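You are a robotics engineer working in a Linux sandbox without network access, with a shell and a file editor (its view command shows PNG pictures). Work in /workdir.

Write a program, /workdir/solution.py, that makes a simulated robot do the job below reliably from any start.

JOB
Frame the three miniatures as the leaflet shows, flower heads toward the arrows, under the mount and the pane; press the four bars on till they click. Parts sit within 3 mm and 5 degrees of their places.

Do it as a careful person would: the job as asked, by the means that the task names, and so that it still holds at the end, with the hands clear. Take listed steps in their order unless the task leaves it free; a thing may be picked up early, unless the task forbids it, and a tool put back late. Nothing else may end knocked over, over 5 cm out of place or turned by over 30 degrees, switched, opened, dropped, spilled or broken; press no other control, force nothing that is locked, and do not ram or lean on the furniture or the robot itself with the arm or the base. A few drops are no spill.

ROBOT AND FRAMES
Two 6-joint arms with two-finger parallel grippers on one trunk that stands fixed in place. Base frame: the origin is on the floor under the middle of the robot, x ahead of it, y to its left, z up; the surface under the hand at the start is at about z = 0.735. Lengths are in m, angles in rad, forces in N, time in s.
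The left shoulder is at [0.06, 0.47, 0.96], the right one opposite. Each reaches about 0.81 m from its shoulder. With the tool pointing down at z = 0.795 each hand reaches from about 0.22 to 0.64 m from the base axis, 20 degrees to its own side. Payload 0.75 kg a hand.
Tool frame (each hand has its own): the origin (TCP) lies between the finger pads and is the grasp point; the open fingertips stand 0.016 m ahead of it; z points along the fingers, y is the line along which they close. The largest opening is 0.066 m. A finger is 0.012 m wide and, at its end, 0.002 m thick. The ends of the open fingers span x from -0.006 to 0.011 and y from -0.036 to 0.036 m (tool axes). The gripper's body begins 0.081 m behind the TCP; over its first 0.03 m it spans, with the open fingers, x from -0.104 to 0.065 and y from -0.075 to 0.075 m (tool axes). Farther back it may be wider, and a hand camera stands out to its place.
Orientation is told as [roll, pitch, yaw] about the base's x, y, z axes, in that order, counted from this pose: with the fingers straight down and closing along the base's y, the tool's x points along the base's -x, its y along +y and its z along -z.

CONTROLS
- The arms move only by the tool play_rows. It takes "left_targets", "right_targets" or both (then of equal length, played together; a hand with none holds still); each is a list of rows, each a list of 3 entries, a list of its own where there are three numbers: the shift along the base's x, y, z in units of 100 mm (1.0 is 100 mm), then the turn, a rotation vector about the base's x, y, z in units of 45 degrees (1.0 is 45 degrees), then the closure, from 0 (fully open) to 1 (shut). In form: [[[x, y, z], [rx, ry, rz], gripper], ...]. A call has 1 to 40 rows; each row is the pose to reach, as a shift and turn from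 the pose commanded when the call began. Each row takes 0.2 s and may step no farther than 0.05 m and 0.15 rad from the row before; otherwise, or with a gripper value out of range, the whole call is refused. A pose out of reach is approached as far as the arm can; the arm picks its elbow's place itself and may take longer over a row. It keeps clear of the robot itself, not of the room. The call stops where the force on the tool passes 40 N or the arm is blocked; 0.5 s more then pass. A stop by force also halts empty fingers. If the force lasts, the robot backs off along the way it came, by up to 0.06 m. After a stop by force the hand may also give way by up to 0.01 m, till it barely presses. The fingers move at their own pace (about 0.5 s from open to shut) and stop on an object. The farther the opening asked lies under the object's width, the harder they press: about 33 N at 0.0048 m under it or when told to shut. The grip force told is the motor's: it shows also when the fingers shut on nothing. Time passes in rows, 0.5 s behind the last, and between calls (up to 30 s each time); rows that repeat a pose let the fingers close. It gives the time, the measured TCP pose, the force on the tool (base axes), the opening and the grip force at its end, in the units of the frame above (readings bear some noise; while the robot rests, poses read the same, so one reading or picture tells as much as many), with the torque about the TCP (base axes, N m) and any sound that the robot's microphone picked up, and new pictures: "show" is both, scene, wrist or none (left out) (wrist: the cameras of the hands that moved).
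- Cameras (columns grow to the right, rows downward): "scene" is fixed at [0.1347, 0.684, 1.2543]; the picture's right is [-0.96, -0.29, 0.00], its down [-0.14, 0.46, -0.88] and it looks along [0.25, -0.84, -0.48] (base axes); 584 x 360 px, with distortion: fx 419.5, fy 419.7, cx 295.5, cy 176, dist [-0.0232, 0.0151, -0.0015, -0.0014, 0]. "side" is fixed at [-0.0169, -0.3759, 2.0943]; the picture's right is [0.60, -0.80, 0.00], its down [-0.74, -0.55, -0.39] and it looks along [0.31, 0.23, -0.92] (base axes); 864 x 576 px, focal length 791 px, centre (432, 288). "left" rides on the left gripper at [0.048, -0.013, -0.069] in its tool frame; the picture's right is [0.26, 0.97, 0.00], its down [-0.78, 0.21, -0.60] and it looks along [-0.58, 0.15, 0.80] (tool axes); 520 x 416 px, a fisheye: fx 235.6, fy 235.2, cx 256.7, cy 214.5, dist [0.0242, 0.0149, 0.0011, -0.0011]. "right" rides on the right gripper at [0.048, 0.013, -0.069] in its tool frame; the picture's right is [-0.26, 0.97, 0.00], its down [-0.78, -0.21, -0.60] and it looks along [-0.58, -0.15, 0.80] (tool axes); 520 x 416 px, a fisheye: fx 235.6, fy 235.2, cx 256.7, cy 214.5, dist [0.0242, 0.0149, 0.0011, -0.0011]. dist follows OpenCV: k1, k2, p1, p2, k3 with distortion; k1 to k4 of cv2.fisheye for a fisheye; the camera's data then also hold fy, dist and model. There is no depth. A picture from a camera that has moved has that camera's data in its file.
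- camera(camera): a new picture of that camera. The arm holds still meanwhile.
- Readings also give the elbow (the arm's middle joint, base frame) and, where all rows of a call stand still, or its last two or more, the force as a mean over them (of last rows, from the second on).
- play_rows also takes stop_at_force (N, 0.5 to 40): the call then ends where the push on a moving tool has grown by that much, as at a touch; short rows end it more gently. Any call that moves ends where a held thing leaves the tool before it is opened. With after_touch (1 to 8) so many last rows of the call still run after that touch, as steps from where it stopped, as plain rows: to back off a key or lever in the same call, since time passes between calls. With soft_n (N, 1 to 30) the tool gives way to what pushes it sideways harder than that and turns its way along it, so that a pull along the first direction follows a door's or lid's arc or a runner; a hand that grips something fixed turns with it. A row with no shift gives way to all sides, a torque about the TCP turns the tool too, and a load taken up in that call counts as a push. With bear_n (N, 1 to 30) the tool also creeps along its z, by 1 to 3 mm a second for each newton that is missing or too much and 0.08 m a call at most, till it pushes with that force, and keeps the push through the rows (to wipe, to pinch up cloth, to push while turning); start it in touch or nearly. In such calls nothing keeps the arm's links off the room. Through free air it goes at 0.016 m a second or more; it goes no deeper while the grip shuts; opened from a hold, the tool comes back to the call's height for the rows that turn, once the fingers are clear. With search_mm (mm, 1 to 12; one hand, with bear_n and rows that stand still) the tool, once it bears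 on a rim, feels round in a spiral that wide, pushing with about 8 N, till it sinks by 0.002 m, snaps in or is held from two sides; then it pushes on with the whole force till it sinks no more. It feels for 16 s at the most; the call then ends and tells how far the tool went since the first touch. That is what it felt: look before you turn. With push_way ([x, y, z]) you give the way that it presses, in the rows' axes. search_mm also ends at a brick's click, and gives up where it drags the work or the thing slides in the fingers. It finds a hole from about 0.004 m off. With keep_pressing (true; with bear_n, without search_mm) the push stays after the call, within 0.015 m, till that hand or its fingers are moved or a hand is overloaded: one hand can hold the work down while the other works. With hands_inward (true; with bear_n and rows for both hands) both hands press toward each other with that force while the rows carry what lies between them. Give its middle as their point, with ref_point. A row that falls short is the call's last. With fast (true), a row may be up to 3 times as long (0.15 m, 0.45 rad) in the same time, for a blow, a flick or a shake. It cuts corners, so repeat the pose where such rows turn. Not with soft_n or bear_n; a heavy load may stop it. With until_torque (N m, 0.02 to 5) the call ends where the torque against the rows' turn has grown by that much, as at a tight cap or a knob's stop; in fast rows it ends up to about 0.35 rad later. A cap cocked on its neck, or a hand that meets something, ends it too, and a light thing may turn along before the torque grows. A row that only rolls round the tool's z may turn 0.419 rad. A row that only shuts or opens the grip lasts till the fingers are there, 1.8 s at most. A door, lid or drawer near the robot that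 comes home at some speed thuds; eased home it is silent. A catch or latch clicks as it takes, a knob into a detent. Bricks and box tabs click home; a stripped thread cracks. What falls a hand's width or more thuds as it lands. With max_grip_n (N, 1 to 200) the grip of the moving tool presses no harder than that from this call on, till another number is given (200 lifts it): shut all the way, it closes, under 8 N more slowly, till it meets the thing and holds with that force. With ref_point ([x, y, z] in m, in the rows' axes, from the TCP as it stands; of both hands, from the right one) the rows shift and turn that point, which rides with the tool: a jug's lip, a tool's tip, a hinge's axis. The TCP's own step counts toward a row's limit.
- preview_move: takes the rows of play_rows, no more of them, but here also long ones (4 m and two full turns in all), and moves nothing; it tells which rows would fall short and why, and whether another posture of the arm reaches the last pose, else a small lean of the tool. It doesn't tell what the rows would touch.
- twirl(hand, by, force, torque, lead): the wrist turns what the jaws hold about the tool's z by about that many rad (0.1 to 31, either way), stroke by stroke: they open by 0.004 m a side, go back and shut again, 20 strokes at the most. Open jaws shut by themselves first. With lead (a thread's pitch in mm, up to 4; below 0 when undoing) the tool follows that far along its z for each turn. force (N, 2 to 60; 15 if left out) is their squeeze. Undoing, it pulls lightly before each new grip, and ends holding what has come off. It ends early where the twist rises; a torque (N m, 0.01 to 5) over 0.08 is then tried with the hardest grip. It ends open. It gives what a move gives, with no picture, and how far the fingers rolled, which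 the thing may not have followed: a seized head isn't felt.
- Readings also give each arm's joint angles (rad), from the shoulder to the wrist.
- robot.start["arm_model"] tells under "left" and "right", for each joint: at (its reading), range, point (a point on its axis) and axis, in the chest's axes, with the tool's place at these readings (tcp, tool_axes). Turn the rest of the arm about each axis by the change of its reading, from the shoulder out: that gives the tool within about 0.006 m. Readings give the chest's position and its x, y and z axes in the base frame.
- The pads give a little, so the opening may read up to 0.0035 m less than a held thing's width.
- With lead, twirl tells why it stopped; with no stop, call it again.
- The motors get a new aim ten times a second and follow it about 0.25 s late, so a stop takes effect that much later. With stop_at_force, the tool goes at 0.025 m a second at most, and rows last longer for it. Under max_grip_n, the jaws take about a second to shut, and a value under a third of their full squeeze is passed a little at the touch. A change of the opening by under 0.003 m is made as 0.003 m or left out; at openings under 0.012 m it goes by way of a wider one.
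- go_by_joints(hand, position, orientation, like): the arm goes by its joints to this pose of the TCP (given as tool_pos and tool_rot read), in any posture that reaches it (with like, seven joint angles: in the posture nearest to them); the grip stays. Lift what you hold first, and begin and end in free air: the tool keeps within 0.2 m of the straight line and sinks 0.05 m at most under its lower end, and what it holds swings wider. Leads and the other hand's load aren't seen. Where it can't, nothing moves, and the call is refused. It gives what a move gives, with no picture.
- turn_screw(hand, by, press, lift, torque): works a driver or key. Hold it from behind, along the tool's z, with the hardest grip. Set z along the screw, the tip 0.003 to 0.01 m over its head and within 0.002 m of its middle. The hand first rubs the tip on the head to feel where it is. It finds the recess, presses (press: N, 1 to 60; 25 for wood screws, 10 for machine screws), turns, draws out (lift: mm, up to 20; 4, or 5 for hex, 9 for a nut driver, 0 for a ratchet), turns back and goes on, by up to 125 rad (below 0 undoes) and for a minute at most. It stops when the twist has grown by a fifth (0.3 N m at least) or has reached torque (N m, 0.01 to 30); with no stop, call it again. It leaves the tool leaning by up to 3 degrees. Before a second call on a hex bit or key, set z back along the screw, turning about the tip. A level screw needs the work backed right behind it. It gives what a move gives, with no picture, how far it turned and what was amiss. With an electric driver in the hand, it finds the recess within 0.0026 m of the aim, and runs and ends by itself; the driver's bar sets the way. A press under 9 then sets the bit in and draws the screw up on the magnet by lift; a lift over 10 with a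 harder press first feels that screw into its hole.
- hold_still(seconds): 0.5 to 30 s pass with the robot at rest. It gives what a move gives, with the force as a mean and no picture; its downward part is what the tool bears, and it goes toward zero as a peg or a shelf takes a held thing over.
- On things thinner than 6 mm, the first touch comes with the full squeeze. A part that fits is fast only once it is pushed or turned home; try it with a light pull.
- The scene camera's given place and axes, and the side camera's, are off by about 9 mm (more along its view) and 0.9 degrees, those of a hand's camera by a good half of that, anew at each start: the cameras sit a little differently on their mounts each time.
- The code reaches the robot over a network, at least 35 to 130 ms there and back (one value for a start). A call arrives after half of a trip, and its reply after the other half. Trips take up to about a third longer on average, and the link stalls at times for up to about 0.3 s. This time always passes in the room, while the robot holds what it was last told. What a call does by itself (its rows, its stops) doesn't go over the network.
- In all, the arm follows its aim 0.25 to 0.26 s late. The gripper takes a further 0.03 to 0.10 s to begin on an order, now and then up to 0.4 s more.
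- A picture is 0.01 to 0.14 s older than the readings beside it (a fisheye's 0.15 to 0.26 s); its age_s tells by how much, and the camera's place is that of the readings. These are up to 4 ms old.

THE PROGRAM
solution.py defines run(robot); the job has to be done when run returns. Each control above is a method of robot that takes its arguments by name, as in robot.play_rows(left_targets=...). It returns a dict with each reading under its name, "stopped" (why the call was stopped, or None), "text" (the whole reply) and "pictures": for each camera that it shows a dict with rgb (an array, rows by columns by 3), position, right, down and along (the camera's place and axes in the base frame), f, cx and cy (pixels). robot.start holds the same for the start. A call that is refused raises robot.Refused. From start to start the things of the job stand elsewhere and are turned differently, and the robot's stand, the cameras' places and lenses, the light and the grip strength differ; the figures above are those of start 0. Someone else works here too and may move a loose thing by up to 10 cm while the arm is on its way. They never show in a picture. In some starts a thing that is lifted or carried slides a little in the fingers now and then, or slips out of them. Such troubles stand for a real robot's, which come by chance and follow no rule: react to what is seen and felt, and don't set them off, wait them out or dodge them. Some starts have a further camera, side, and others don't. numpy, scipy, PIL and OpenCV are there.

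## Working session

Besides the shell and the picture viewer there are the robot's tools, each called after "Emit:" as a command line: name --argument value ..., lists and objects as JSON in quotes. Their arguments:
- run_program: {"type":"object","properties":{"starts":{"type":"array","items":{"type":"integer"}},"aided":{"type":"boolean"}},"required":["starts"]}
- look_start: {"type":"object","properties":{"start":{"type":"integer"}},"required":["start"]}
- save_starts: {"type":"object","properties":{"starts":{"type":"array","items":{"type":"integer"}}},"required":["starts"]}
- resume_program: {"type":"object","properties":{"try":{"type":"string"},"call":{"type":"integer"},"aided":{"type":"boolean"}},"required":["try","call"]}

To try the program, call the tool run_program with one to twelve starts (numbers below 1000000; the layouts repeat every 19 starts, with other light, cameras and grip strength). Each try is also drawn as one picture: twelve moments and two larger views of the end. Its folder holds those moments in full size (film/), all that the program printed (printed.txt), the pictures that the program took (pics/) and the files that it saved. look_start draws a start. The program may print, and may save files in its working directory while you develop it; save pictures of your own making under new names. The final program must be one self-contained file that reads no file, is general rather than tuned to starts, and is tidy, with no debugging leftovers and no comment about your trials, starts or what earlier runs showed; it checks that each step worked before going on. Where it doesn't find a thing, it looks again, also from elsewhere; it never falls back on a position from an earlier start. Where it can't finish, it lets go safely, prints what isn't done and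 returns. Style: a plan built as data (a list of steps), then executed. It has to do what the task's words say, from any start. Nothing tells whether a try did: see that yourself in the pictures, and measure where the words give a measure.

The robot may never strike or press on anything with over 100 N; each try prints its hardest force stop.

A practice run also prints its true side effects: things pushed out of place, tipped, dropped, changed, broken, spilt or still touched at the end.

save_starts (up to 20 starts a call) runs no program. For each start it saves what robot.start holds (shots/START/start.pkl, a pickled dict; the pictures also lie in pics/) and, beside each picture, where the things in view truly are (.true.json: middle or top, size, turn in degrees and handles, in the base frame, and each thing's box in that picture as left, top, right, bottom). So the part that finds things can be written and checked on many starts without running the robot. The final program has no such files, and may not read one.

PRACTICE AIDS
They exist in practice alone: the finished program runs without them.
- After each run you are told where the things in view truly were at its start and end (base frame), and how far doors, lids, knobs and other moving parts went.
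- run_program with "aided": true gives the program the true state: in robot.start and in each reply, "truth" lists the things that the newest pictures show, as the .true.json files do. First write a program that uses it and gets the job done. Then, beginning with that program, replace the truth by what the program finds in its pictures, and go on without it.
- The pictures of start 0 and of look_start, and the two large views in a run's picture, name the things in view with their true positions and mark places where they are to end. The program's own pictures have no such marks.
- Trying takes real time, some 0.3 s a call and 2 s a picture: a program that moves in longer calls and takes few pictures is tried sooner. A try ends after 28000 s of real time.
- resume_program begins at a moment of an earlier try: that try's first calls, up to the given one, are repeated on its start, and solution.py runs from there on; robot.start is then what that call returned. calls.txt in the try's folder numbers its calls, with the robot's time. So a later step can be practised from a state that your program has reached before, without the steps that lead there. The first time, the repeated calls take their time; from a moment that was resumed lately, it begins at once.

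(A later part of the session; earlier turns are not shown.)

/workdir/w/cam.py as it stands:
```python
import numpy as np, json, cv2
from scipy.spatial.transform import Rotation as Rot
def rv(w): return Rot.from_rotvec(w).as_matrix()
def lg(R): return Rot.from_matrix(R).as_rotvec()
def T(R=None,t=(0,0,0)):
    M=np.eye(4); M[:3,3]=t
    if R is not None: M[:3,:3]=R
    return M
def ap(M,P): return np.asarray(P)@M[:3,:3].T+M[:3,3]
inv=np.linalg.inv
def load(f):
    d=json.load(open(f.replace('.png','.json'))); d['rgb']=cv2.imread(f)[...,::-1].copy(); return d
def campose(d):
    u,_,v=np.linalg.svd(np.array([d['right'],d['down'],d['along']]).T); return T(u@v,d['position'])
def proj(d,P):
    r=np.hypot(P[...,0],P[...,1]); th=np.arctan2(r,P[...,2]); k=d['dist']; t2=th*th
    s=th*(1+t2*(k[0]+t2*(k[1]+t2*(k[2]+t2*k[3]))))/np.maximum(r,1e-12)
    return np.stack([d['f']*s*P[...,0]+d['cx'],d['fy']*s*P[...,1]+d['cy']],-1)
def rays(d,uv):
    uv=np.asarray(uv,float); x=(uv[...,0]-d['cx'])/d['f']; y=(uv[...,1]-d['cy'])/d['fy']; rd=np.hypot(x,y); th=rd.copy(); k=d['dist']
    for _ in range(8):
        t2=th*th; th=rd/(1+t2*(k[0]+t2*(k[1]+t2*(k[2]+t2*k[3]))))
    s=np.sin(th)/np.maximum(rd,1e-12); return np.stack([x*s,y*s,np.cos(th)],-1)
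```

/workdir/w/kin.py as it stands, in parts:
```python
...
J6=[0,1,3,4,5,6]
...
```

View /workdir/w/a.png

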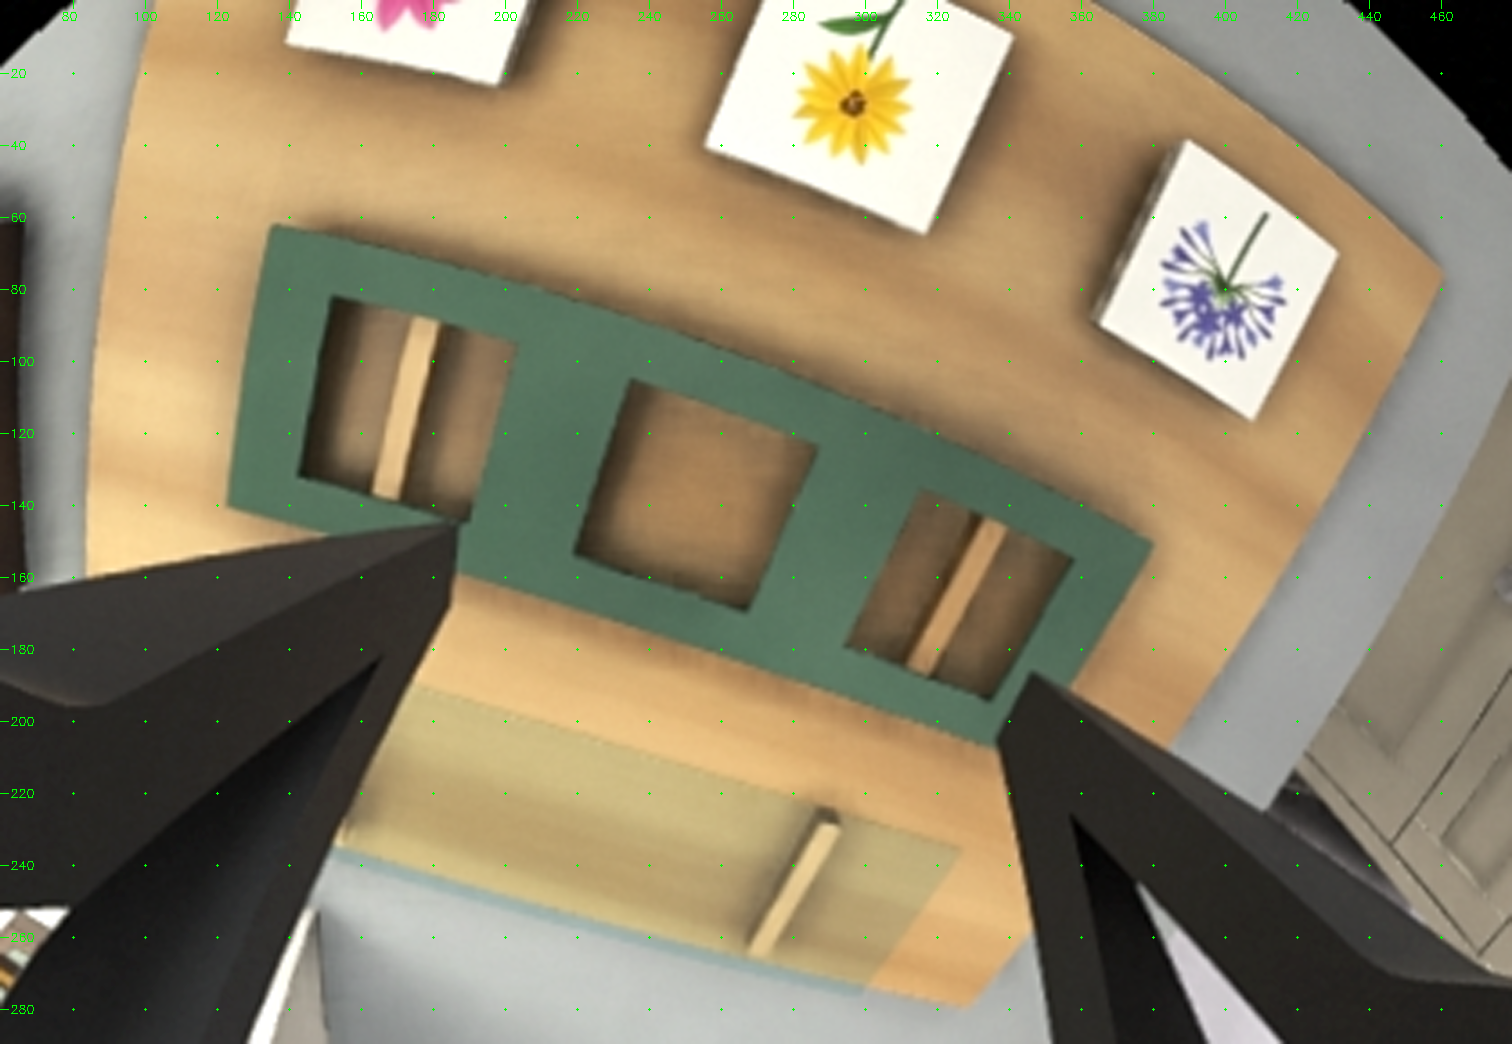

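View /workdir/w/b.png

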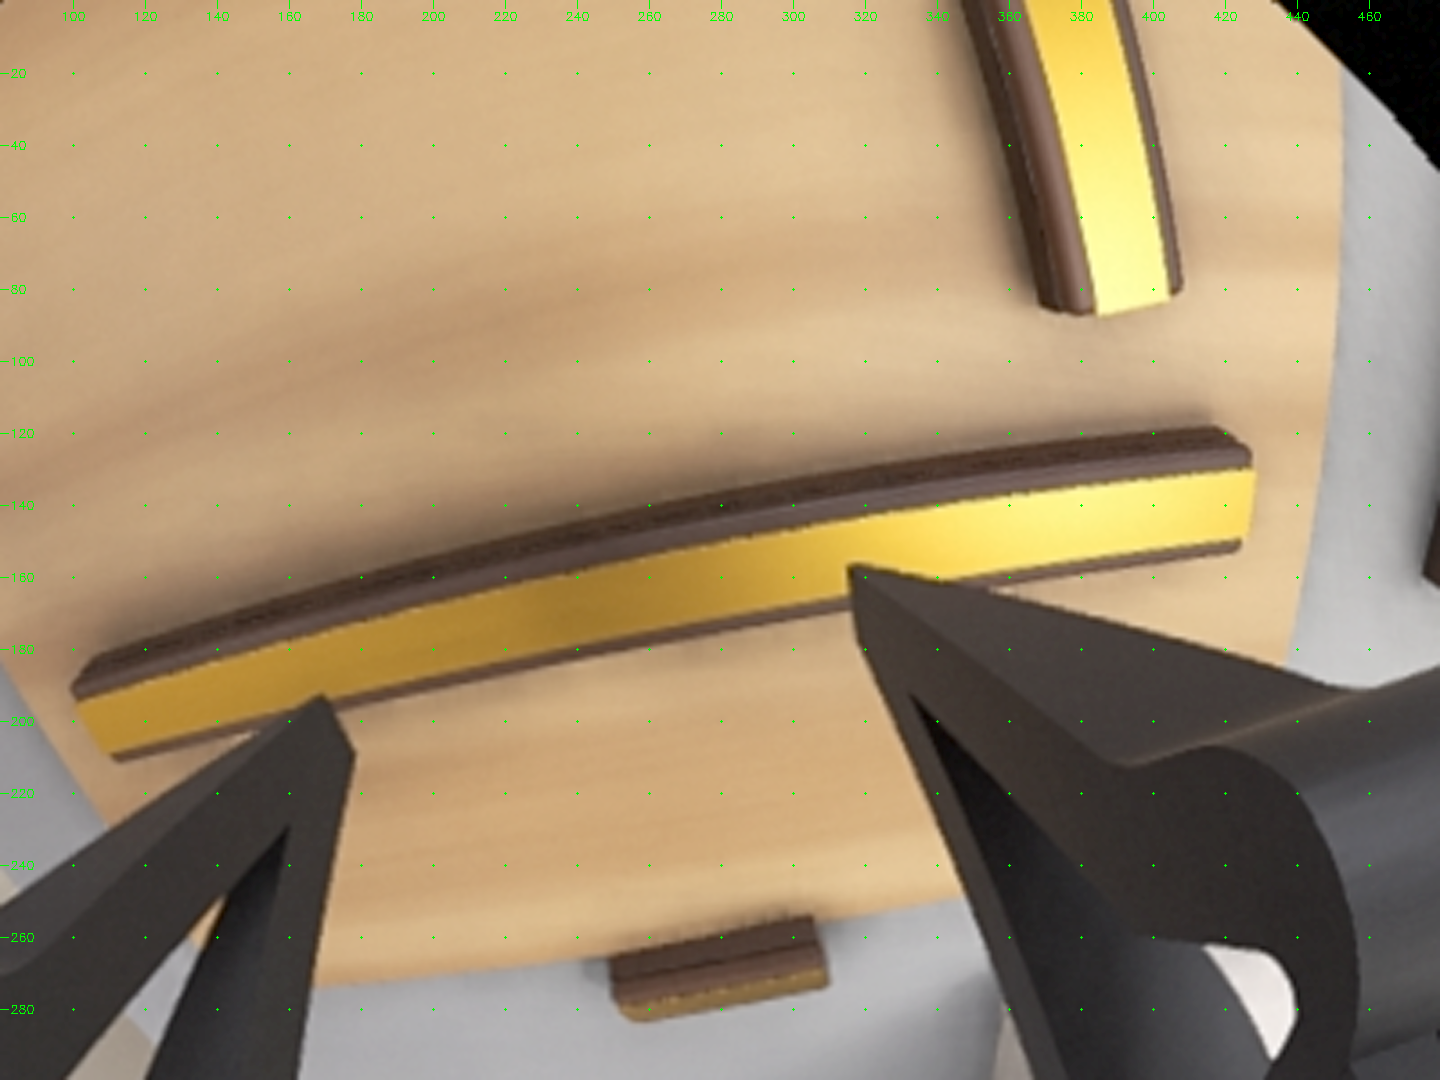

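```bash
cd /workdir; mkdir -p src
cat > src/a_geom.py <<'EOF'
import itertools
from dataclasses import dataclass

import cv2
import numpy as np
from scipy.ndimage import gaussian_filter1d
from scipy.spatial import ConvexHull
from scipy.spatial.transform import Rotation

MM = 1e-3
DEG = np.pi / 180
X_AXIS, Y_AXIS, Z_AXIS = np.eye(3)
inv = np.linalg.inv
norm = np.linalg.norm


# ---------------------------------------------------------------- rigid motions

def turn(vector):
    return cv2.Rodrigues(np.asarray(vector, float))[0]


def turn_of(matrix):
    return Rotation.from_matrix(matrix[:3, :3]).as_rotvec()


def pose(place=(0, 0, 0), axes=None):
    matrix = np.eye(4)
    matrix[:3, 3] = place
    if axes is not None:
        matrix[:3, :3] = axes
    return matrix


def flat(x, y, z, yaw=0.0):
    return pose((x, y, z), turn(Z_AXIS * yaw))


def yaw_of(matrix):
    return np.arctan2(matrix[1, 0], matrix[0, 0])


def motion(six):
    """The pose made of a shift and a rotation vector."""
    return pose(six[:3], turn(six[3:]))


def six_of(matrix):
    return np.r_[matrix[:3, 3], turn_of(matrix)]


def carry(matrix, points):
    return np.asarray(points) @ matrix[:3, :3].T + matrix[:3, 3]


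def unit(vectors):
    vectors = np.asarray(vectors, float)
    return vectors / np.maximum(norm(vectors, axis=-1, keepdims=True), 1e-12)


def squared_up(axes):
    left, _, right = np.linalg.svd(axes)
    return left @ right


def adjoint(matrix):
    axes = matrix[:3, :3]
    return np.block([[axes, np.cross(matrix[:3, 3], axes.T).T], [np.zeros((3, 3)), axes]])


def spread(shift_mm, turn_deg, about=None):
    """Covariance of a small motion, given along the axes of the pose `about`."""
    sigma = np.r_[np.ones(3) * shift_mm * MM, np.ones(3) * turn_deg * DEG]
    change = np.eye(6) if about is None else adjoint(about)
    return change @ np.diag(sigma ** 2) @ change.T


def raised(matrix, height):
    return pose(Z_AXIS * height) @ matrix


EOF
cat > src/b_shapes.py <<'EOF'
# ---------------------------------------------------------------- shapes of the things

BRIGHT = unit([1, 1, 1])
DARK = -BRIGHT
WOODEN = unit([1, 0.2, -1])
GREENER = unit([-1, 0.15, 0.15])
TINTED = unit([-1, 0.7, 0.3])
GOLDEN = unit([1, 0.8, -0.6])
UNSEEN = np.zeros(3)


class Shape:
    """Edge samples and solid boxes of a rigid thing. Built in mm, kept in m.

    Each sample lies on the rim of a face. It has the colour step onto that face for the case that
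    the rim is an outline, and for the case that the wall below the rim is in sight.
    """

    def __init__(self):
        self.samples, self.boxes, self.edges = [], [], 0

    def edge(self, start, end, outward, outline, crease=None, drop=0.0, step=3.0, face=Z_AXIS):
        start, end = np.array(start, float), np.array(end, float)
        length = norm(end - start)
        trim = min(1.5, length / 4)
        count = max(1, round((length - 2 * trim) / step))
        crease = outline if crease is None else crease
        along = (end - start) / length
        for at in trim + (np.arange(count) + 0.5) * (length - 2 * trim) / count:
            self.samples.append(np.r_[(start + at * along) * MM, along, outward, face, outline, crease,
                                      drop * MM, length / count * MM, self.edges])
        self.edges += 1

    def rim(self, u0, u1, v0, v1, z, outline, crease=None, drop=0.0, step=3.0, hole=False, sides="uUvV"):
        """The chosen sides of a level rectangle, or of a rectangular hole."""
        lines = {"u": ((u0, v0), (u0, v1), -X_AXIS), "U": ((u1, v0), (u1, v1), X_AXIS),
                 "v": ((u0, v0), (u1, v0), -Y_AXIS), "V": ((u0, v1), (u1, v1), Y_AXIS)}
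        for side in sides:
            start, end, outward = lines[side]
            self.edge((*start, z), (*end, z), -outward if hole else outward, outline, crease, drop, step)

    def box(self, u0, u1, v0, v1, z0, z1):
        self.boxes.append(np.array([[u0, v0, z0], [u1, v1, z1]]) * MM)

    def done(self):
        table = np.array(self.samples)
        self.points, self.along, self.outward, self.face, self.outline, self.crease = (
            table[:, k:k + 3] for k in range(0, 18, 3))
        self.drop, self.spacing, self.edge_of = table[:, 18], table[:, 19], table[:, 20].astype(int)
        self.boxes = np.array(self.boxes).reshape(-1, 2, 3)
        return self

    def hides(self, eye, points, grow):
        """Which points lie behind the boxes (grown by a margin), seen from the eye."""
        way = points - eye
        way = np.where(np.abs(way) < 1e-9, 1e-9, way)[:, None]
        low, high = (self.boxes[:, 0] - grow - eye) / way, (self.boxes[:, 1] + grow - eye) / way
        enter, leave = np.minimum(low, high).max(2), np.maximum(low, high).min(2)
        return ((enter < leave) & (enter < 1) & (leave > 0)).any(1)


FRAME_DIMS = dict(length=112.5, width=47.3, wall=25.0, floor=14.6, spacer=20.2, rebate_u=96.5, rebate_v=31.0,
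                  pitch=60.0, notch=13.2, pocket=21.6, label=20.0, label_z=14.6, arrow=12.0, base=2.0, tip=16.0)


def frame_shape(length, width, wall, floor, spacer, rebate_u, rebate_v, pitch, notch, pocket, label, label_z,
                arrow, base, tip):
    """The frame: u runs to the right, v toward the arrows' tips, z up from the table."""
    shape = Shape()
    shape.box(-length, length, -width, width, 0, floor)
    shape.rim(-length, length, -width, width, 0, UNSEEN, DARK, step=5)
    middles = (-pitch, 0, pitch)
    cuts = [-length] + [middle + side * notch for middle in middles for side in (-1, 1)] + [length]
    for side, outer, inner in ((-1, "v", "V"), (1, "V", "v")):
        v0, v1 = sorted((side * rebate_v, side * width))
        for u0, u1 in zip(cuts[::2], cuts[1::2]):
            shape.box(u0, u1, v0, v1, floor, wall)
            shape.rim(u0, u1, v0, v1, wall, DARK, BRIGHT, wall, sides=outer)
            shape.rim(max(u0, -rebate_u), min(u1, rebate_u), v0, v1, wall, DARK, BRIGHT, wall - spacer, sides=inner)
            shape.rim(u0, u1, v0, v1, wall, UNSEEN, BRIGHT, wall - floor,
                      sides="u" * (u0 > -length) + "U" * (u1 < length))
        v0, v1 = sorted((side * pocket, side * rebate_v))
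        for middle in middles:
            shape.rim(middle - notch, middle + notch, -width, width, floor, DARK, BRIGHT, floor, sides=outer)
            for way, free in ((-1, "U"), (1, "u")):
                u0, u1 = sorted((middle + way * notch, middle + way * pocket))
                shape.box(u0, u1, v0, v1, floor, spacer)
                shape.rim(u0, u1, v0, v1, spacer, BRIGHT, BRIGHT, spacer - floor, sides=free)
                shape.rim(u0, u1, v0, v1, spacer, UNSEEN, BRIGHT, spacer - floor, sides=inner)
    for side, outer, inner in ((-1, "u", "U"), (1, "U", "u")):
        u0, u1 = sorted((side * rebate_u, side * length))
        shape.box(u0, u1, -rebate_v, rebate_v, floor, wall)
        shape.rim(u0, u1, -width, width, wall, DARK, BRIGHT, wall, sides=outer)
        shape.rim(u0, u1, -rebate_v, rebate_v, wall, DARK, BRIGHT, wall - spacer, sides=inner)
    cuts = [-rebate_u] + [middle + side * pocket for middle in middles for side in (-1, 1)] + [rebate_u]
    for u0, u1 in zip(cuts[::2], cuts[1::2]):
        shape.box(u0, u1, -rebate_v, rebate_v, floor, spacer)
        shape.rim(u0, u1, -pocket, pocket, spacer, UNSEEN, BRIGHT, spacer - floor,
                  sides="u" * (u0 > -rebate_u) + "U" * (u1 < rebate_u))
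    for middle in middles:
        shape.rim(middle - label, middle + label, -label, label, label_z, BRIGHT)
        corners = np.array([(middle - arrow, base, label_z), (middle + arrow, base, label_z), (middle, tip, label_z)])
        for start, end in zip(corners, np.roll(corners, -1, 0)):
            shape.edge(start, end, unit(np.cross(end - start, Z_AXIS)), DARK, step=2)
    for u, v in itertools.product((-1, 1), repeat=2):
        for pin_u, pin_v in ((85 * u, 37 * v), (102 * u, 15 * v)):
            shape.box(pin_u - 3, pin_u + 3, pin_v - 3, pin_v + 3, wall, wall + 6.5)
    return shape.done()


def board_shape(u=140.0, v=125.0, top=6.0):
    shape = Shape()
    shape.box(-u, u, -v, v, 0, top)
    shape.rim(-u, u, -v, v, top, WOODEN, WOODEN, top, step=6)
    return shape.done()


def miniature_shape(half=21.0, top=6.0):
    shape = Shape()
    shape.box(-half, half, -half, half, 0, top)
    shape.rim(-half, half, -half, half, top, BRIGHT, BRIGHT, step=1.5)
    return shape.done()


def mount_shape(u=95.0, v=30.0, top=2.0, window=18.0, pitch=60.0):
    shape = Shape()
    shape.rim(-u, u, -v, v, top, GREENER, UNSEEN)
    shape.rim(-u, u, -v, v, 0, UNSEEN, GREENER)
    cuts = [-u]
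    for middle in (-pitch, 0, pitch):
        shape.rim(middle - window, middle + window, -window, window, top, GREENER, UNSEEN, hole=True, step=2)
        shape.rim(middle - window, middle + window, -window, window, 0, UNSEEN, GREENER, hole=True, step=2)
        cuts += [middle - window, middle + window]
    for u0, u1 in zip(cuts[::2], cuts[1::2] + [u]):
        shape.box(u0, u1, -window, window, 0, top)
    shape.box(-u, u, -v, -window, 0, top)
    shape.box(-u, u, window, v, 0, top)
    return shape.done()


def pane_shape(u=95.0, v=30.0, top=2.0):
    shape = Shape()
    shape.rim(-u, u, -v, v, top, TINTED, UNSEEN, step=2)
    shape.rim(-u, u, -v, v, 0, UNSEEN, TINTED, step=2)
    return shape.done()


def bar_shape(u, v=10.5, top=13.0, gold=7.0, shoulder=9.5):
    shape = Shape()
    shape.box(-u, u, -v, v, 0, shoulder)
    shape.box(-u, u, -gold, gold, shoulder, top)
    step = 3 if u > 50 else 2
    shape.rim(-u, u, -gold, gold, top, GOLDEN, sides="vV", step=step)
    shape.rim(-u, u, -gold, gold, top, unit([0.5, 0.4, -1]), GOLDEN, sides="uU", step=1)
    shape.rim(-u, u, -v, v, shoulder, DARK, UNSEEN, sides="vV", step=step)
    shape.rim(-u, u, -v, v, 0, UNSEEN, DARK, sides="vV", step=step)
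    shape.rim(-u, u, -v, v, 0, UNSEEN, DARK, sides="uU", step=1.5)
    return shape.done()


EOF
cat > src/c_track.py <<'EOF'
# ---------------------------------------------------------------- fitting shapes to a hand camera's picture

@dataclass
class Fit:
    """A shape's pose in the camera, what the picture tells about it, and how much of it was found."""
    pose: np.ndarray
    information: np.ndarray
    found: int
    share: float
    error: float


class View:
    """One picture of a hand camera."""

    def __init__(self, picture):
        self.rgb = picture["rgb"].astype(np.float32)
        self.focal = np.array([picture["f"], picture.get("fy", picture["f"])])
        self.centre = np.array([picture["cx"], picture["cy"]])
        self.bend = np.r_[np.asarray(picture["dist"])[3::-1], 1.0]
        height, width = self.rgb.shape[:2]
        columns, rows = np.meshgrid(np.arange(width), np.arange(height))
        radius = np.hypot(columns - self.centre[0], rows - self.centre[1])
        lit = cv2.blur(self.rgb.max(2), (5, 5)) > 20
        self.lens = radius < np.percentile(radius[lit], 99.9) - 5
        self.lens[:2] = self.lens[-2:] = self.lens[:, :2] = self.lens[:, -2:] = False
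        self.clear = self.lens
        self.slopes = None

    def project(self, points):
        off_axis = np.hypot(points[..., 0], points[..., 1])
        angle = np.arctan2(off_axis, points[..., 2])
        scale = angle * np.polyval(self.bend, angle ** 2) / np.maximum(off_axis, 1e-12)
        return points[..., :2] * scale[..., None] * self.focal + self.centre

    def rays(self, pixels):
        bent = (np.asarray(pixels, float) - self.centre) / self.focal
        angle = length = norm(bent, axis=-1, keepdims=True)
        for _ in range(6):
            angle = length / np.polyval(self.bend, angle ** 2)
        return np.concatenate([unit(bent) * np.sin(angle), np.cos(angle)], -1)

    def shows(self, pixels):
        height, width = self.clear.shape
        at = np.rint(pixels).astype(int)
        return self.clear[at[..., 1].clip(0, height - 1), at[..., 0].clip(0, width - 1)]

    def colours(self, pixels):
        pixels = pixels.astype(np.float32)
        return cv2.remap(self.rgb, pixels, None, cv2.INTER_CUBIC, borderMode=cv2.BORDER_REPLICATE)

    def rates(self, at, points):
        """Pixels of the points of a thing at the pose `at`, and their rates with its small motions."""
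        seen = carry(at, points)
        pixels = self.project(seen)
        by_shift = np.stack([self.project(seen + 1e-5 * axis) - pixels for axis in at[:3, :3].T], -1) / 1e-5
        return pixels, np.concatenate([by_shift, np.cross(points[:, None], by_shift)], -1)

    def edges(self, shape, at, hiders):
        """The samples in sight: indices, pixels, normals onto their faces, colour steps and weights."""
        eye = inv(at)[:3, 3]
        to_eye = eye - shape.points
        walled = (to_eye * shape.outward).sum(1) > 0
        contrast = np.where(walled[:, None], shape.crease, shape.outline)
        pixels, rates = self.rates(at, shape.points)
        tangent, outward, down = ((rates[..., :3] @ way[..., None])[..., 0]
                                  for way in (shape.along, shape.outward, -shape.face))
        normal = unit(tangent[:, ::-1] * [1, -1])
        normal *= -np.sign((normal * outward).sum(1, keepdims=True))
        wall = np.abs((down * normal).sum(1)) * shape.drop
        keep = contrast.any(1) & self.shows(pixels) & ((unit(to_eye) * shape.face).sum(1) > 0.1)
        keep &= ~(walled & (wall > 0.4) & (wall < 2.0))
        index = np.flatnonzero(keep)
        index = index[~shape.hides(eye, shape.points[index] + 0.1 * MM * unit(to_eye[index]), -0.02 * MM)]
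        for other, other_at in hiders:
            into = inv(other_at) @ at
            index = index[~other.hides(carry(into, eye), carry(into, shape.points[index]), 0.8 * MM)]
        weight = np.minimum(1, norm(tangent[index], axis=1) * shape.spacing[index] / 4)
        return index, pixels[index], normal[index], contrast[index], weight

    def steps(self, pixels, normal, contrast, reach, least):
        """Offsets and strengths of the three best colour steps across each sample."""
        across = np.arange(-reach - 2, reach + 2.01, 0.5)
        line = pixels[:, None] + normal[:, None] * across[:, None]
        beside = 1.2 * (normal[:, ::-1] * [1, -1])[:, None]
        colour = sum(self.colours(line + side * beside) for side in (-1, 0, 1)) / 3
        rise = 2 * gaussian_filter1d((colour * contrast[:, None]).sum(2), 1.2, axis=1, order=1, mode="nearest")
        before, here, after = rise[:, 3:-5], rise[:, 4:-4], rise[:, 5:-3]
        peak = (here > before) & (here >= after) & (here > least) & self.shows(line[:, 4:-4])
        offset = across[4:-4] + 0.25 * (before - after) / np.minimum(before - 2 * here + after, -1e-6)
        best = np.argsort(-(here * peak), 1)[:, :3]
        return np.take_along_axis(offset, best, 1), np.take_along_axis(here * peak, best, 1)

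    def refine(self, shape, at, expected, doubt, hiders=(), reaches=(5, 3, 2), least=3.0):
        """Moves the shape onto the edges near it, weighed against where it was expected."""
        prior = inv(doubt)
        for reach in reaches:
            index, pixels, normal, contrast, weight = self.edges(shape, at, hiders)
            if len(index) < 8:
                return Fit(at, np.zeros((6, 6)), 0, 0.0, 9.0)
            offsets, strength = self.steps(pixels, normal, contrast, reach, least)
            trust = np.minimum(strength / (4 * least), 1) * np.sqrt(strength / (strength[:, :1] + 1e-6))
            for scale in reach * np.array([0.6, 0.4, 0.3, 0.25]):
                now, rates = self.rates(at, shape.points[index])
                rows = (normal[:, None] @ rates)[:, 0]
                misses = offsets - ((now - pixels) * normal).sum(1, keepdims=True)
                votes = trust / (1 + (misses / scale) ** 2) ** 2
                miss = np.take_along_axis(misses, votes.argmax(1)[:, None], 1)[:, 0]
                pull = rows.T * (weight * votes.max(1)) / (0.6 + scale / 2) ** 2
                information = pull @ rows
                step = np.linalg.solve(information + prior, pull @ miss - prior @ six_of(inv(expected) @ at))
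                at = at @ motion(step)
        good = (np.abs(miss) < 1) & (votes.max(1) > 0.02)
        error = float(np.sqrt(np.mean(miss[good] ** 2))) if good.any() else 9.0
        return Fit(at, information, int(weight[good].sum()), float(weight[good].sum() / weight.sum()), error)

    def guesses(self, shape, at, doubt, hiders, least, count=5):
        """The poses within the doubt that match the picture's coarse edges best."""
        index, pixels, normal, contrast, _ = self.edges(shape, at, hiders)
        if len(index) < 8:
            return []
        some = np.unique(np.linspace(0, len(index) - 1, 160).astype(int))
        pixels, normal, contrast = pixels[some], normal[some], contrast[some]
        rates = self.rates(at, shape.points[index[some]])[1]
        root = np.linalg.cholesky(doubt)
        _, sizes, ways = np.linalg.svd((rates @ root).reshape(-1, 6), full_matrices=False)
        sizes /= np.sqrt(len(some))
        if sizes[0] < 1.5:
            return []
        if self.slopes is None:
            soft = cv2.GaussianBlur(self.rgb, (0, 0), 1.5)
            self.slopes = np.concatenate(np.gradient(soft, axis=(1, 0)), 2) * self.clear[..., None]
        trials = int(np.clip(3 * np.prod(np.maximum(1, 1.5 * sizes)), 200, 12000))
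        draws = 1.25 * np.random.default_rng(0).standard_normal((trials, 6)) * (sizes > 1.2)
        moves = draws @ ways @ root.T
        spots = np.rint(pixels + np.einsum("nij,mj->mni", rates, moves)).astype(int)
        height, width = self.clear.shape
        wanted = (normal[:, :, None] * contrast[:, None]).reshape(-1, 6).astype(np.float32)
        slopes = self.slopes[spots[..., 1].clip(0, height - 1), spots[..., 0].clip(0, width - 1)]
        score = np.tanh(np.einsum("mnk,nk->mn", slopes, wanted) / (2.5 * least)).mean(1) - 0.004 * (draws ** 2).sum(1)
        chosen = []
        for k in np.argsort(-score)[:60]:
            if all(norm((draws[k] - draws[j]) * sizes) > 4 for j in chosen):
                chosen.append(k)
        return [at @ motion(moves[k]) for k in chosen[:count]]

    def fit(self, shape, expected, doubt, hiders=(), least=3.0):
        """The best fit of a shape that is expected at a pose in the camera, with a covariance."""
        starts = [expected] + self.guesses(shape, expected, doubt, hiders, least)
        fits = [self.refine(shape, at, expected, doubt, hiders, least=least) for at in starts]
        best = max(fits, key=lambda fit: fit.found * fit.share * (1.5 - fit.error))
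        return self.refine(shape, best.pose, expected, doubt, hiders, (2, 2), least)


EOF
cat > w/dev.py <<'EOF'
import sys,pickle,glob,time,json; sys.path.insert(0,'/workdir/w')
for f in sorted(glob.glob('/workdir/src/[a-y]_*.py')): exec(compile(open(f).read(),f,'exec'))
np.set_printoptions(suppress=True,precision=2,linewidth=200)
from kin import rmat,Kin,J6
def campose(d): return pose(d['position'],squared_up(np.array([d['right'],d['down'],d['along']]).T))
def draw(v,items,s=2,gamma=.7):
    im=cv2.resize((255*(v.rgb[...,::-1].clip(0,255)/255)**gamma).astype(np.uint8),None,fx=s,fy=s,interpolation=cv2.INTER_CUBIC)
    m=cv2.resize(v.clear.astype(np.uint8),None,fx=s,fy=s,interpolation=cv2.INTER_NEAREST)
    cv2.drawContours(im,cv2.findContours(m,cv2.RETR_LIST,cv2.CHAIN_APPROX_NONE)[0],-1,(255,120,0),1)
    for it in items:
        sh,at=it[:2]; hid=it[2] if len(it)>2 else ()
        idx,px,n,c,w=v.edges(sh,at,hid)
        if not len(idx): continue
        o,st=v.steps(px,n,c,2,1.0); ok=((np.abs(o)<.7)&(st>0)).any(1)
        for p,k in zip(px,ok): cv2.circle(im,tuple(np.rint(((p+.5)*s-.5)*16).astype(int)),16 if s>1.5 else 8,(0,255,0) if k else (0,0,255),-1,cv2.LINE_AA,4)
    return im
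def sheet(ims,out,cols=3):
    ims=list(ims)
    while len(ims)%cols and len(ims)>cols: ims.append(ims[0]*0)
    cv2.imwrite(out,np.vstack([np.hstack(ims[k:k+cols]) for k in range(0,len(ims),cols)]))
EOF
cat > w/t1.py <<'EOF'
exec(open('/workdir/w/dev.py').read())
FR=frame_shape(**FRAME_DIMS); print(len(FR.points))
L=pickle.load(open('runs/004_start1/log.pkl','rb')); tr={t['name']:t for t in L[0][2]['truth']}
t=tr['triple picture frame']; F=flat(*t['centre'][:2],0.735,t['yaw']*DEG); ims=[]
for tag,cmd,r in L:
    if tag in('left','right'):
        d=r['pictures'][tag]; v=View(d); C=campose(d); X=inv(C)@F
        t0=time.time(); f=v.fit(FR,X,spread(8,2.5,inv(X)))
        e=six_of(F@inv(f.pose)@inv(C)); 
        print(tag,f.found,round(f.share,2),round(f.error,2),((F@inv(f.pose))[:3,3]-C[:3,3])*1e3,e[3:]/DEG,round(time.time()-t0,2))
        ims.append(draw(v,[(FR,f.pose)],1.25))
sheet(ims[1:15:3]+ims[31:45:4],'w/a.png')
EOF
python3 w/t1.py
```

```text
826
left 251 0.84 0.26 [-7.76  5.23 13.95] [-1.61 -1.21  0.82] 0.27
left 346 0.75 0.37 [ 1.27 -0.14 11.41] [-2.67 -1.07  0.13] 0.4
left 373 0.8 0.34 [ 1.1   5.36 13.19] [-2.2  -0.66  1.02] 0.32
left 342 0.76 0.31 [-2.01  6.22 11.34] [-2.28 -1.21  0.9 ] 0.29
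left 312 0.69 0.33 [-5.49  6.92 13.03] [-2.37 -0.53  0.9 ] 0.31
left 347 0.76 0.36 [-5.99  6.59 13.71] [-2.02 -0.44  0.86] 0.29
left 276 0.71 0.32 [-11.87   6.47  13.61] [-2.67 -0.06  0.26] 0.3
left 202 0.48 0.37 [-4.31  4.67 11.8 ] [-1.67 -1.21  1.12] 0.31
left 348 0.83 0.36 [-16.84   1.65  12.65] [-2.85 -0.12 -0.22] 0.31
left 434 0.93 0.28 [-14.27  -0.18  13.3 ] [-2.54 -0.82  0.24] 0.29
left 389 0.88 0.27 [-9.34  1.29 15.49] [-1.84 -0.99  1.11] 0.3
left 366 0.79 0.28 [-8.78  0.87 16.24] [-1.98 -0.84  1.14] 0.31
left 307 0.99 0.3 [-13.52 -10.3   13.25] [-2.5  -0.53  0.31] 0.24
left 212 1.0 0.21 [ -6.79 -10.59  14.08] [-1.25 -0.52  0.83] 0.3
left 351 0.76 0.28 [-10.59  -6.12  18.12] [-2.25 -0.79  0.9 ] 0.3
left 0 0.0 9.0 [-0. -0.  0.] [-0.  0. -0.] 0.0
left 0 0.0 9.0 [ 0. -0.  0.] [-0. -0. -0.] 0.0
left 0 0.0 9.0 [0. 0. 0.] [-0. -0.  0.] 0.0
left 0 0.0 9.0 [ 0. -0. -0.] [-0. -0.  0.] 0.0
left 20 0.92 0.24 [-1.66 -6.91  5.37] [-1.99  0.12 -0.12] 0.06
left 83 0.99 0.28 [-10.67   1.71  10.78] [-2.79 -0.47 -0.25] 0.06
left 185 0.96 0.27 [-11.82   4.05  12.1 ] [-2.51 -0.63  0.05] 0.15
left 160 0.51 0.3 [-9.99  6.22 12.77] [-1.77 -1.49  0.7 ] 0.24
left 30 0.12 0.51 [-2.49 -1.94 -1.76] [ 2.32  1.24 -3.1 ] 0.21
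left 47 0.18 0.47 [2.9  6.67 4.  ] [-1.86 -1.82  2.02] 0.2
left 60 0.29 0.34 [-1.69 10.13  7.88] [-1.46 -1.73  1.12] 0.18
left 145 0.73 0.33 [-1.05 13.28  9.58] [-0.55 -1.8   1.58] 0.18
left 158 0.96 0.29 [ 2.29 12.27  8.33] [-0.46 -1.73  1.71] 0.18
left 71 0.36 0.29 [5.21 2.49 4.99] [-1.99 -1.59  0.99] 0.21
left 248 0.84 0.26 [-7.3   5.3  14.22] [-1.58 -1.18  0.81] 0.18
right 293 0.85 0.25 [ 1.16  0.9  -0.04] [0.32 1.13 0.69] 0.24
right 335 0.96 0.28 [ 2.4   0.15 -1.76] [-0.85 -0.02  0.75] 0.33
right 213 0.8 0.35 [ 1.84 -0.33 -1.75] [-0.78  0.07  0.79] 0.22
right 320 0.8 0.36 [ 1.11  1.19 -2.26] [-0.16 -0.2   0.64] 0.3
right 388 0.88 0.25 [ 1.85  0.69 -1.69] [0.33 0.07 0.74] 0.29
right 493 0.97 0.35 [ 0.74  0.62 -1.76] [ 0.19 -0.06  0.75] 0.32
right 379 0.81 0.39 [ 2.48  0.64 -1.11] [-0.09  0.25  0.64] 0.34
right 339 0.59 0.33 [ 0.04  1.89 -0.79] [0.48 0.61 0.64] 0.43
right 401 0.87 0.3 [ 0.22  1.   -1.63] [0.3  0.84 0.69] 0.25
right 404 0.74 0.35 [-0.11  1.5  -0.48] [0.24 1.05 0.53] 0.35
right 412 0.85 0.32 [-0.35  0.83 -0.14] [0.24 1.49 0.52] 0.31
right 447 0.87 0.28 [-0.09  0.62  0.04] [-0.2   1.36  0.56] 0.32
right 296 0.57 0.31 [-1.23 -0.2   0.03] [-0.24  1.56  0.26] 0.31
right 504 0.92 0.28 [-0.88  0.09 -0.1 ] [-0.52  1.17  0.86] 0.32
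right 387 0.8 0.38 [-0.17 -0.6   1.18] [-0.83  1.94  0.72] 0.27
right 120 0.74 0.35 [-0.77 -2.8   1.75] [-1.04  2.06  0.47] 0.12
right 218 0.88 0.35 [-2.75 -1.87  3.87] [-0.95  1.76  0.73] 0.13
right 237 0.93 0.35 [-3.65 -0.5   1.33] [-0.4   1.7   0.71] 0.19
right 169 0.78 0.35 [-3.19 -1.26  2.04] [-0.05  1.72  1.12] 0.21
right 49 0.2 0.43 [ 7.02 -3.46  7.03] [ 3.88 -4.23 -6.03] 0.22
right 271 0.89 0.34 [-1.82  1.03  0.82] [-0.06  1.21  0.68] 0.25
right 21 0.22 0.41 [-1.05 -0.21  0.62] [ 0.16 -0.24  0.94] 0.1
right 165 0.72 0.32 [-1.06  1.46  1.01] [0.41 1.16 0.52] 0.18
right 267 0.95 0.29 [ 0.68  0.49 -0.22] [0.91 1.05 0.69] 0.22
right 26 0.76 0.28 [-3.15 -0.42 -3.23] [-0.19  1.74  0.98] 0.06
right 0 0.0 9.0 [-0.  0.  0.] [ 0. -0. -0.] 0.0
right 0 0.0 9.0 [0. 0. 0.] [ 0. -0.  0.] 0.0
right 0 0.0 9.0 [0. 0. 0.] [0. 0. 0.] 0.0
right 0 0.0 9.0 [-0.  0.  0.] [ 0. -0.  0.] 0.0
right 293 0.79 0.27 [1.3  0.98 0.07] [0.32 1.22 0.64] 0.19
```

View /workdir/w/a.png

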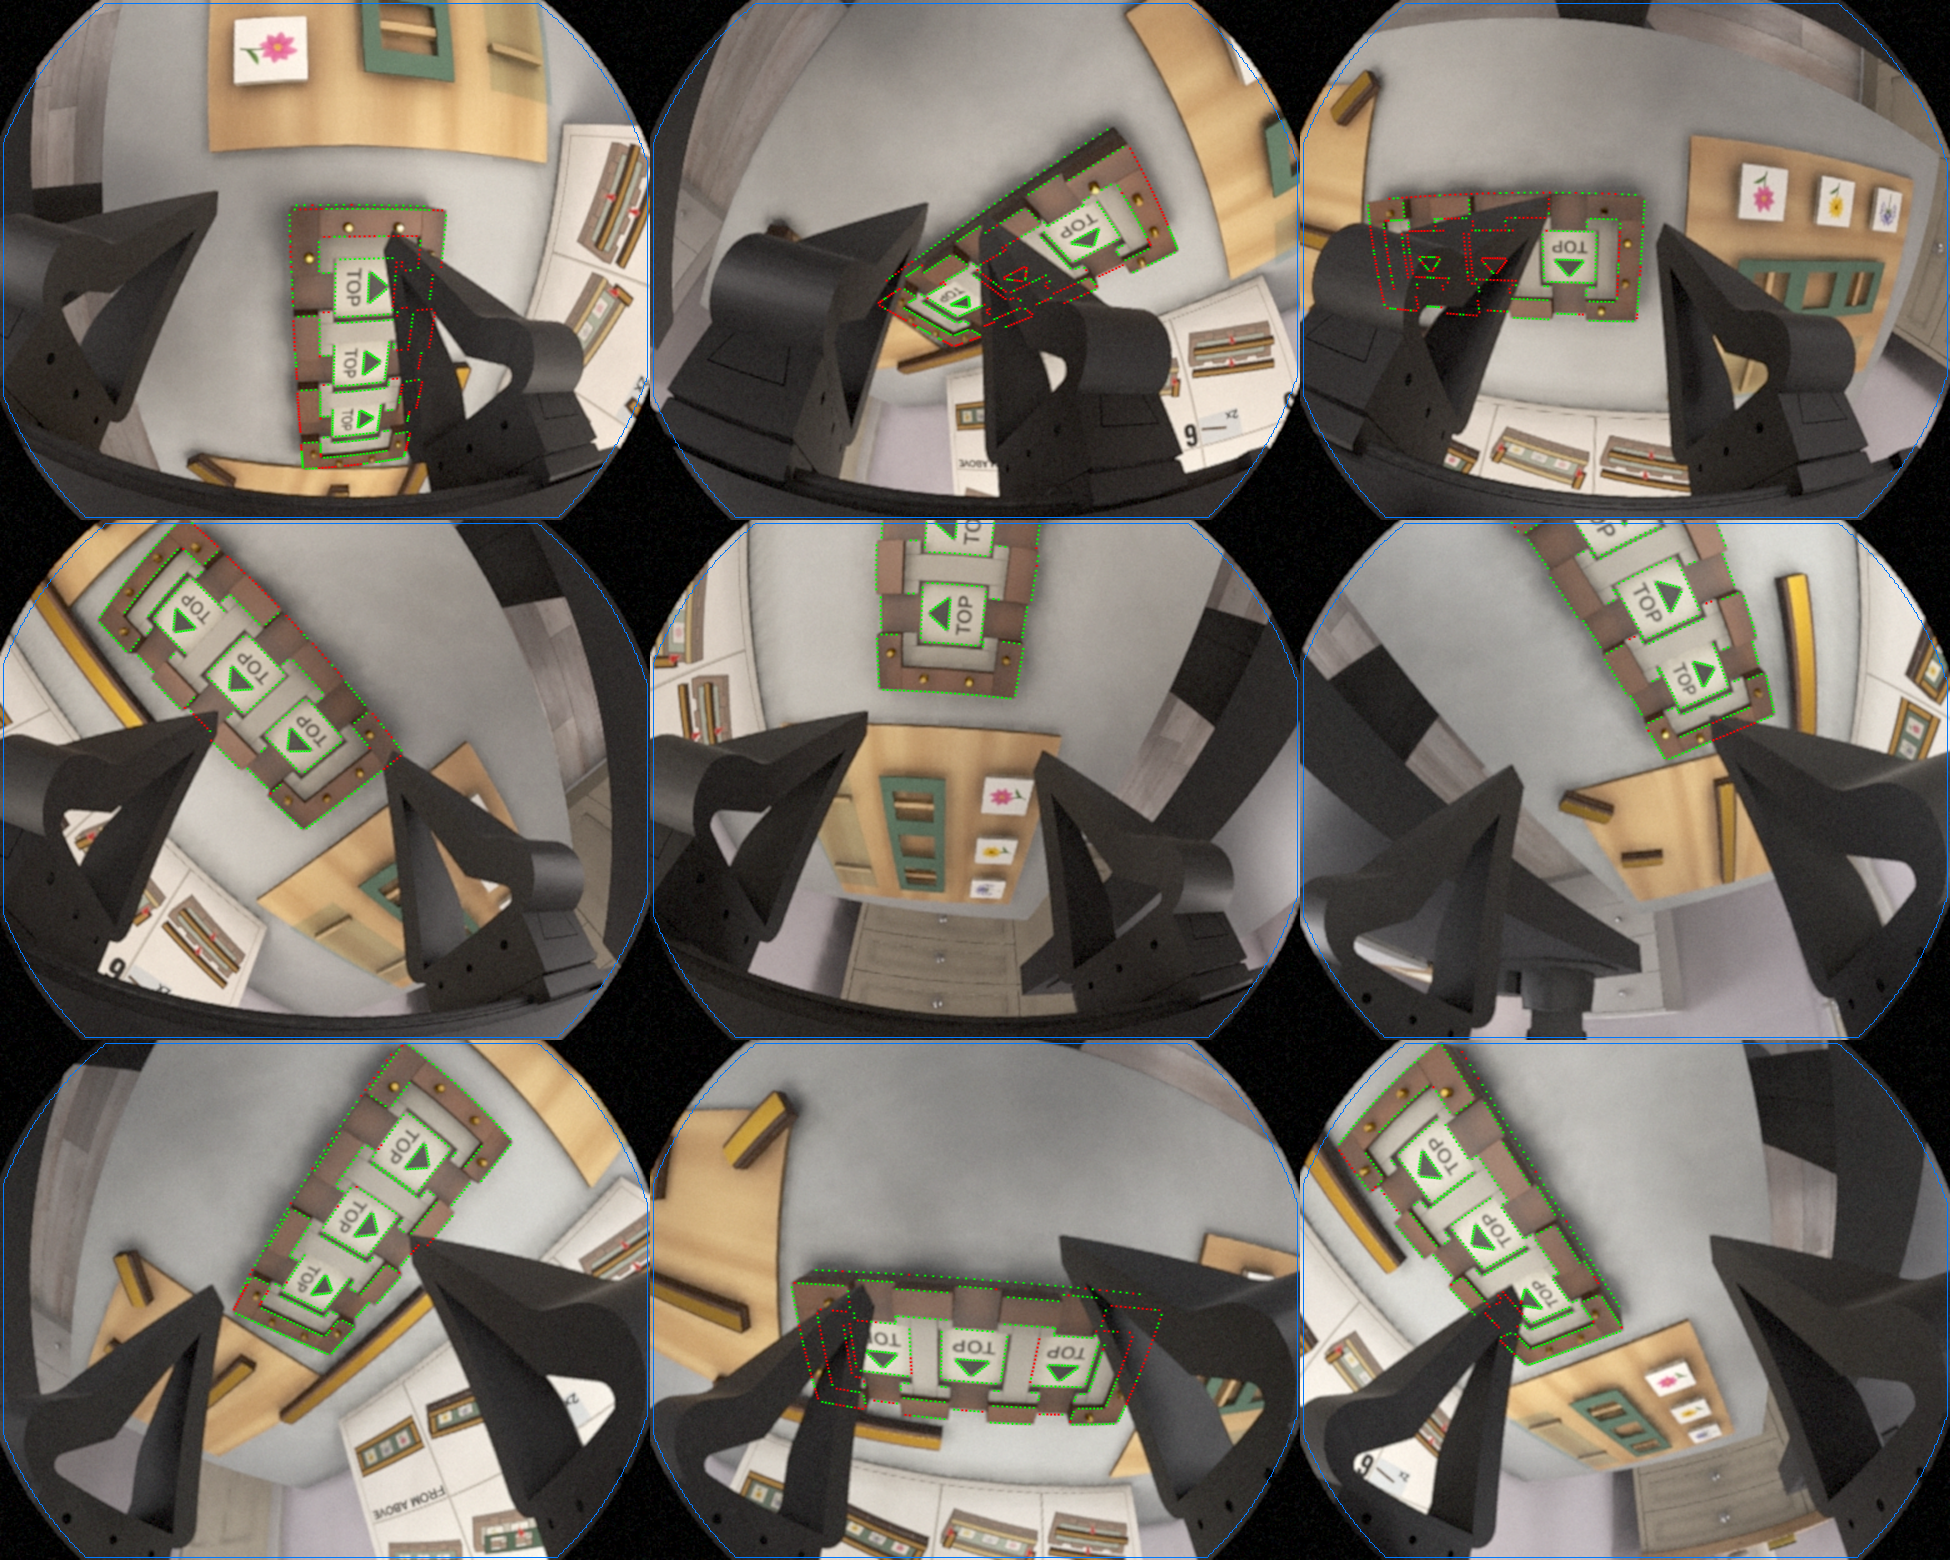

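```bash
cd /workdir
cat > w/f1.py <<'EOF'
exec(open('/workdir/w/dev.py').read())
from scipy.optimize import least_squares
from cam import load
v=View(load('runs/002_start5/pics/012_right.png'))
X0=pose([.048,.013,-.069],squared_up(np.array([[-.256,.967,0],[-.78,-.21,-.60],[-.577,-.153,.802]]).T))
pts=[('A',-1,66,169.4,192.6),('B',-1,66,178.1,209.1),('A',1,66,315.4,157.1),('B',1,66,317.6,177.1),('A',-1,43,192.4,186.6),('B',-1,43,199.1,203.6),('A',1,43,287.6,162.6),('B',1,43,291.1,180.9),('A',1,0,238.1,174.4),
('E1',1,66,458.2,190.6),('E1',1,43,417.6,200.9),('E1',1,20,367.3,211.7),('E1',1,0,313.3,223.6),('E1',-1,66,57.6,269.5),('E1',-1,43,76.5,266.8),('E1',-1,20,98.1,263.6),('E1',-1,0,126.3,258.1),
('E2',-1,66,155.4,357.6),('E2',-1,43,180.9,357.6),('E2',-1,20,210,364),('E2',1,66,384.6,352.2),('E2',1,43,348.4,357.6)]
def a(X,Y,px=0,py=0): return ((X-962*px+.5)/1.85-.5,(Y-548*py+.5)/1.85-.5+120)
# hole corners, cylinder outline, carriage
pts+=[('H',-1,66)+a(296,203),('H',1,66)+a(617,135),('H',-1,43)+a(1299,194,1),('H',1,43)+a(1527,157,1),('H',-1,20)+a(389,730,0,1)]
pts+=[('G',-1,66)+a(254,471),('G',1,66)+a(734,437),('G',-1,43)+a(1268,477,1),('G',1,43)+a(1619,455,1),('G',-1,20)+a(363,1029,0,1)]
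pts+=[('K',-1,66)+a(45,390),('K',1,66)+a(845,324),('K',-1,43)+a(1021,390,1),('K',1,43)+a(1872,298,1),('K',1,20)+a(801,888,0,1),('K',-1,20)+a(102,944,0,1),('K',1,0)+a(1629,926,1,1)][1:]
pts+=[('N',-1,66)+a(160,277),('N',1,66)+a(721,175),('N',-1,43)+a(1173,271,1),('N',1,43)+a(1586,193,1),('N',-1,20)+a(262,811,0,1),('N',1,20)+a(517,765,0,1)]
par=dict(xa=5,xb=-5,t0=.3,x1=20,y1=15,x2=-25,hx=0,hz=0,gx=-20,gz=-40,kx=22,ky=20,kz=-45,nx=20,nz=-25)
def res(x):
    p=dict(zip(par,x[6:])); X=inv(pose(X0[:3,3]+x[:3]*MM,turn(x[3:6]*DEG)@X0[:3,:3])); o=[x[:3]/4,x[3:6]/.4,[(p['xa']+p['xb'])/.3]]
    for k,s,w,u,vv in pts:
        f=lambda P: carry(X,np.array([P[0],s*(w/2+P[1]),P[2]])*MM)
        A=(p['xa'],p['t0'],16);B=(p['xb'],0,16)
        Q=dict(A=A,B=B,H=(p['hx'],0,p['hz']),G=(p['gx'],0,p['gz']),K=(p['kx'],p['ky'],p['kz']),N=(p['nx'],0,p['nz']))
        if k in Q: o.append((v.project(f(Q[k]))-(u,vv))/(.5 if k in'AB' else 1.5))
        else:
            P,R=(A,(p['x1'],p['y1'],-25)) if k=='E1' else (B,(p['x2'],0,-35))
            o.append([unit(np.cross(f(P),f(R)))@v.rays([u,vv])*235/.6])
    return np.concatenate(o)
r=least_squares(res,np.r_[np.zeros(6),list(par.values())],loss='soft_l1')
print(r.x[:6],dict(zip(par,np.round(r.x[6:],2).tolist())),r.fun)
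EOF
python3 w/f1.py
```

```text
[-1.53  1.98 -3.87 -1.83 -0.09 -1.15] {'xa': 4.71, 'xb': -4.71, 't0': -0.3, 'x1': 14.45, 'y1': 14.56, 'x2': -11.79, 'hx': 1.33, 'hz': -7.05, 'gx': -7.55, 'gz': -58.62, 'kx': 17.79, 'ky': 21.8, 'kz': -60.83, 'nx': 20.1, 'nz': -43.6} [ -0.38   0.5   -0.97  -4.58  -0.22  -2.87   0.01   0.5   -0.5   -1.35  -0.23  -0.12   0.17   1.69  -1.03   0.1   -0.97   0.84  -0.14   1.73   0.49   3.47   2.29   0.09   0.09   0.96   0.27  -2.32
   0.91  -3.    -1.26   2.81   5.36 -10.28  -0.3   11.61  -0.54 -14.26  -1.72   1.03   0.18  -0.31   0.95   0.35  -2.79  -3.57   1.53   0.37  -4.96   1.58  -2.04  -3.41  -0.49   1.4   -7.37  -0.82
   6.61   0.65  51.02 -25.73  -0.46   4.91  -0.95  -1.84  -1.83  -0.21   1.75   5.63   0.74   0.52  -4.2    1.31  -0.62  -2.09  -0.22   0.01  -6.94   1.    10.45  -1.92 -13.08   1.86]
```

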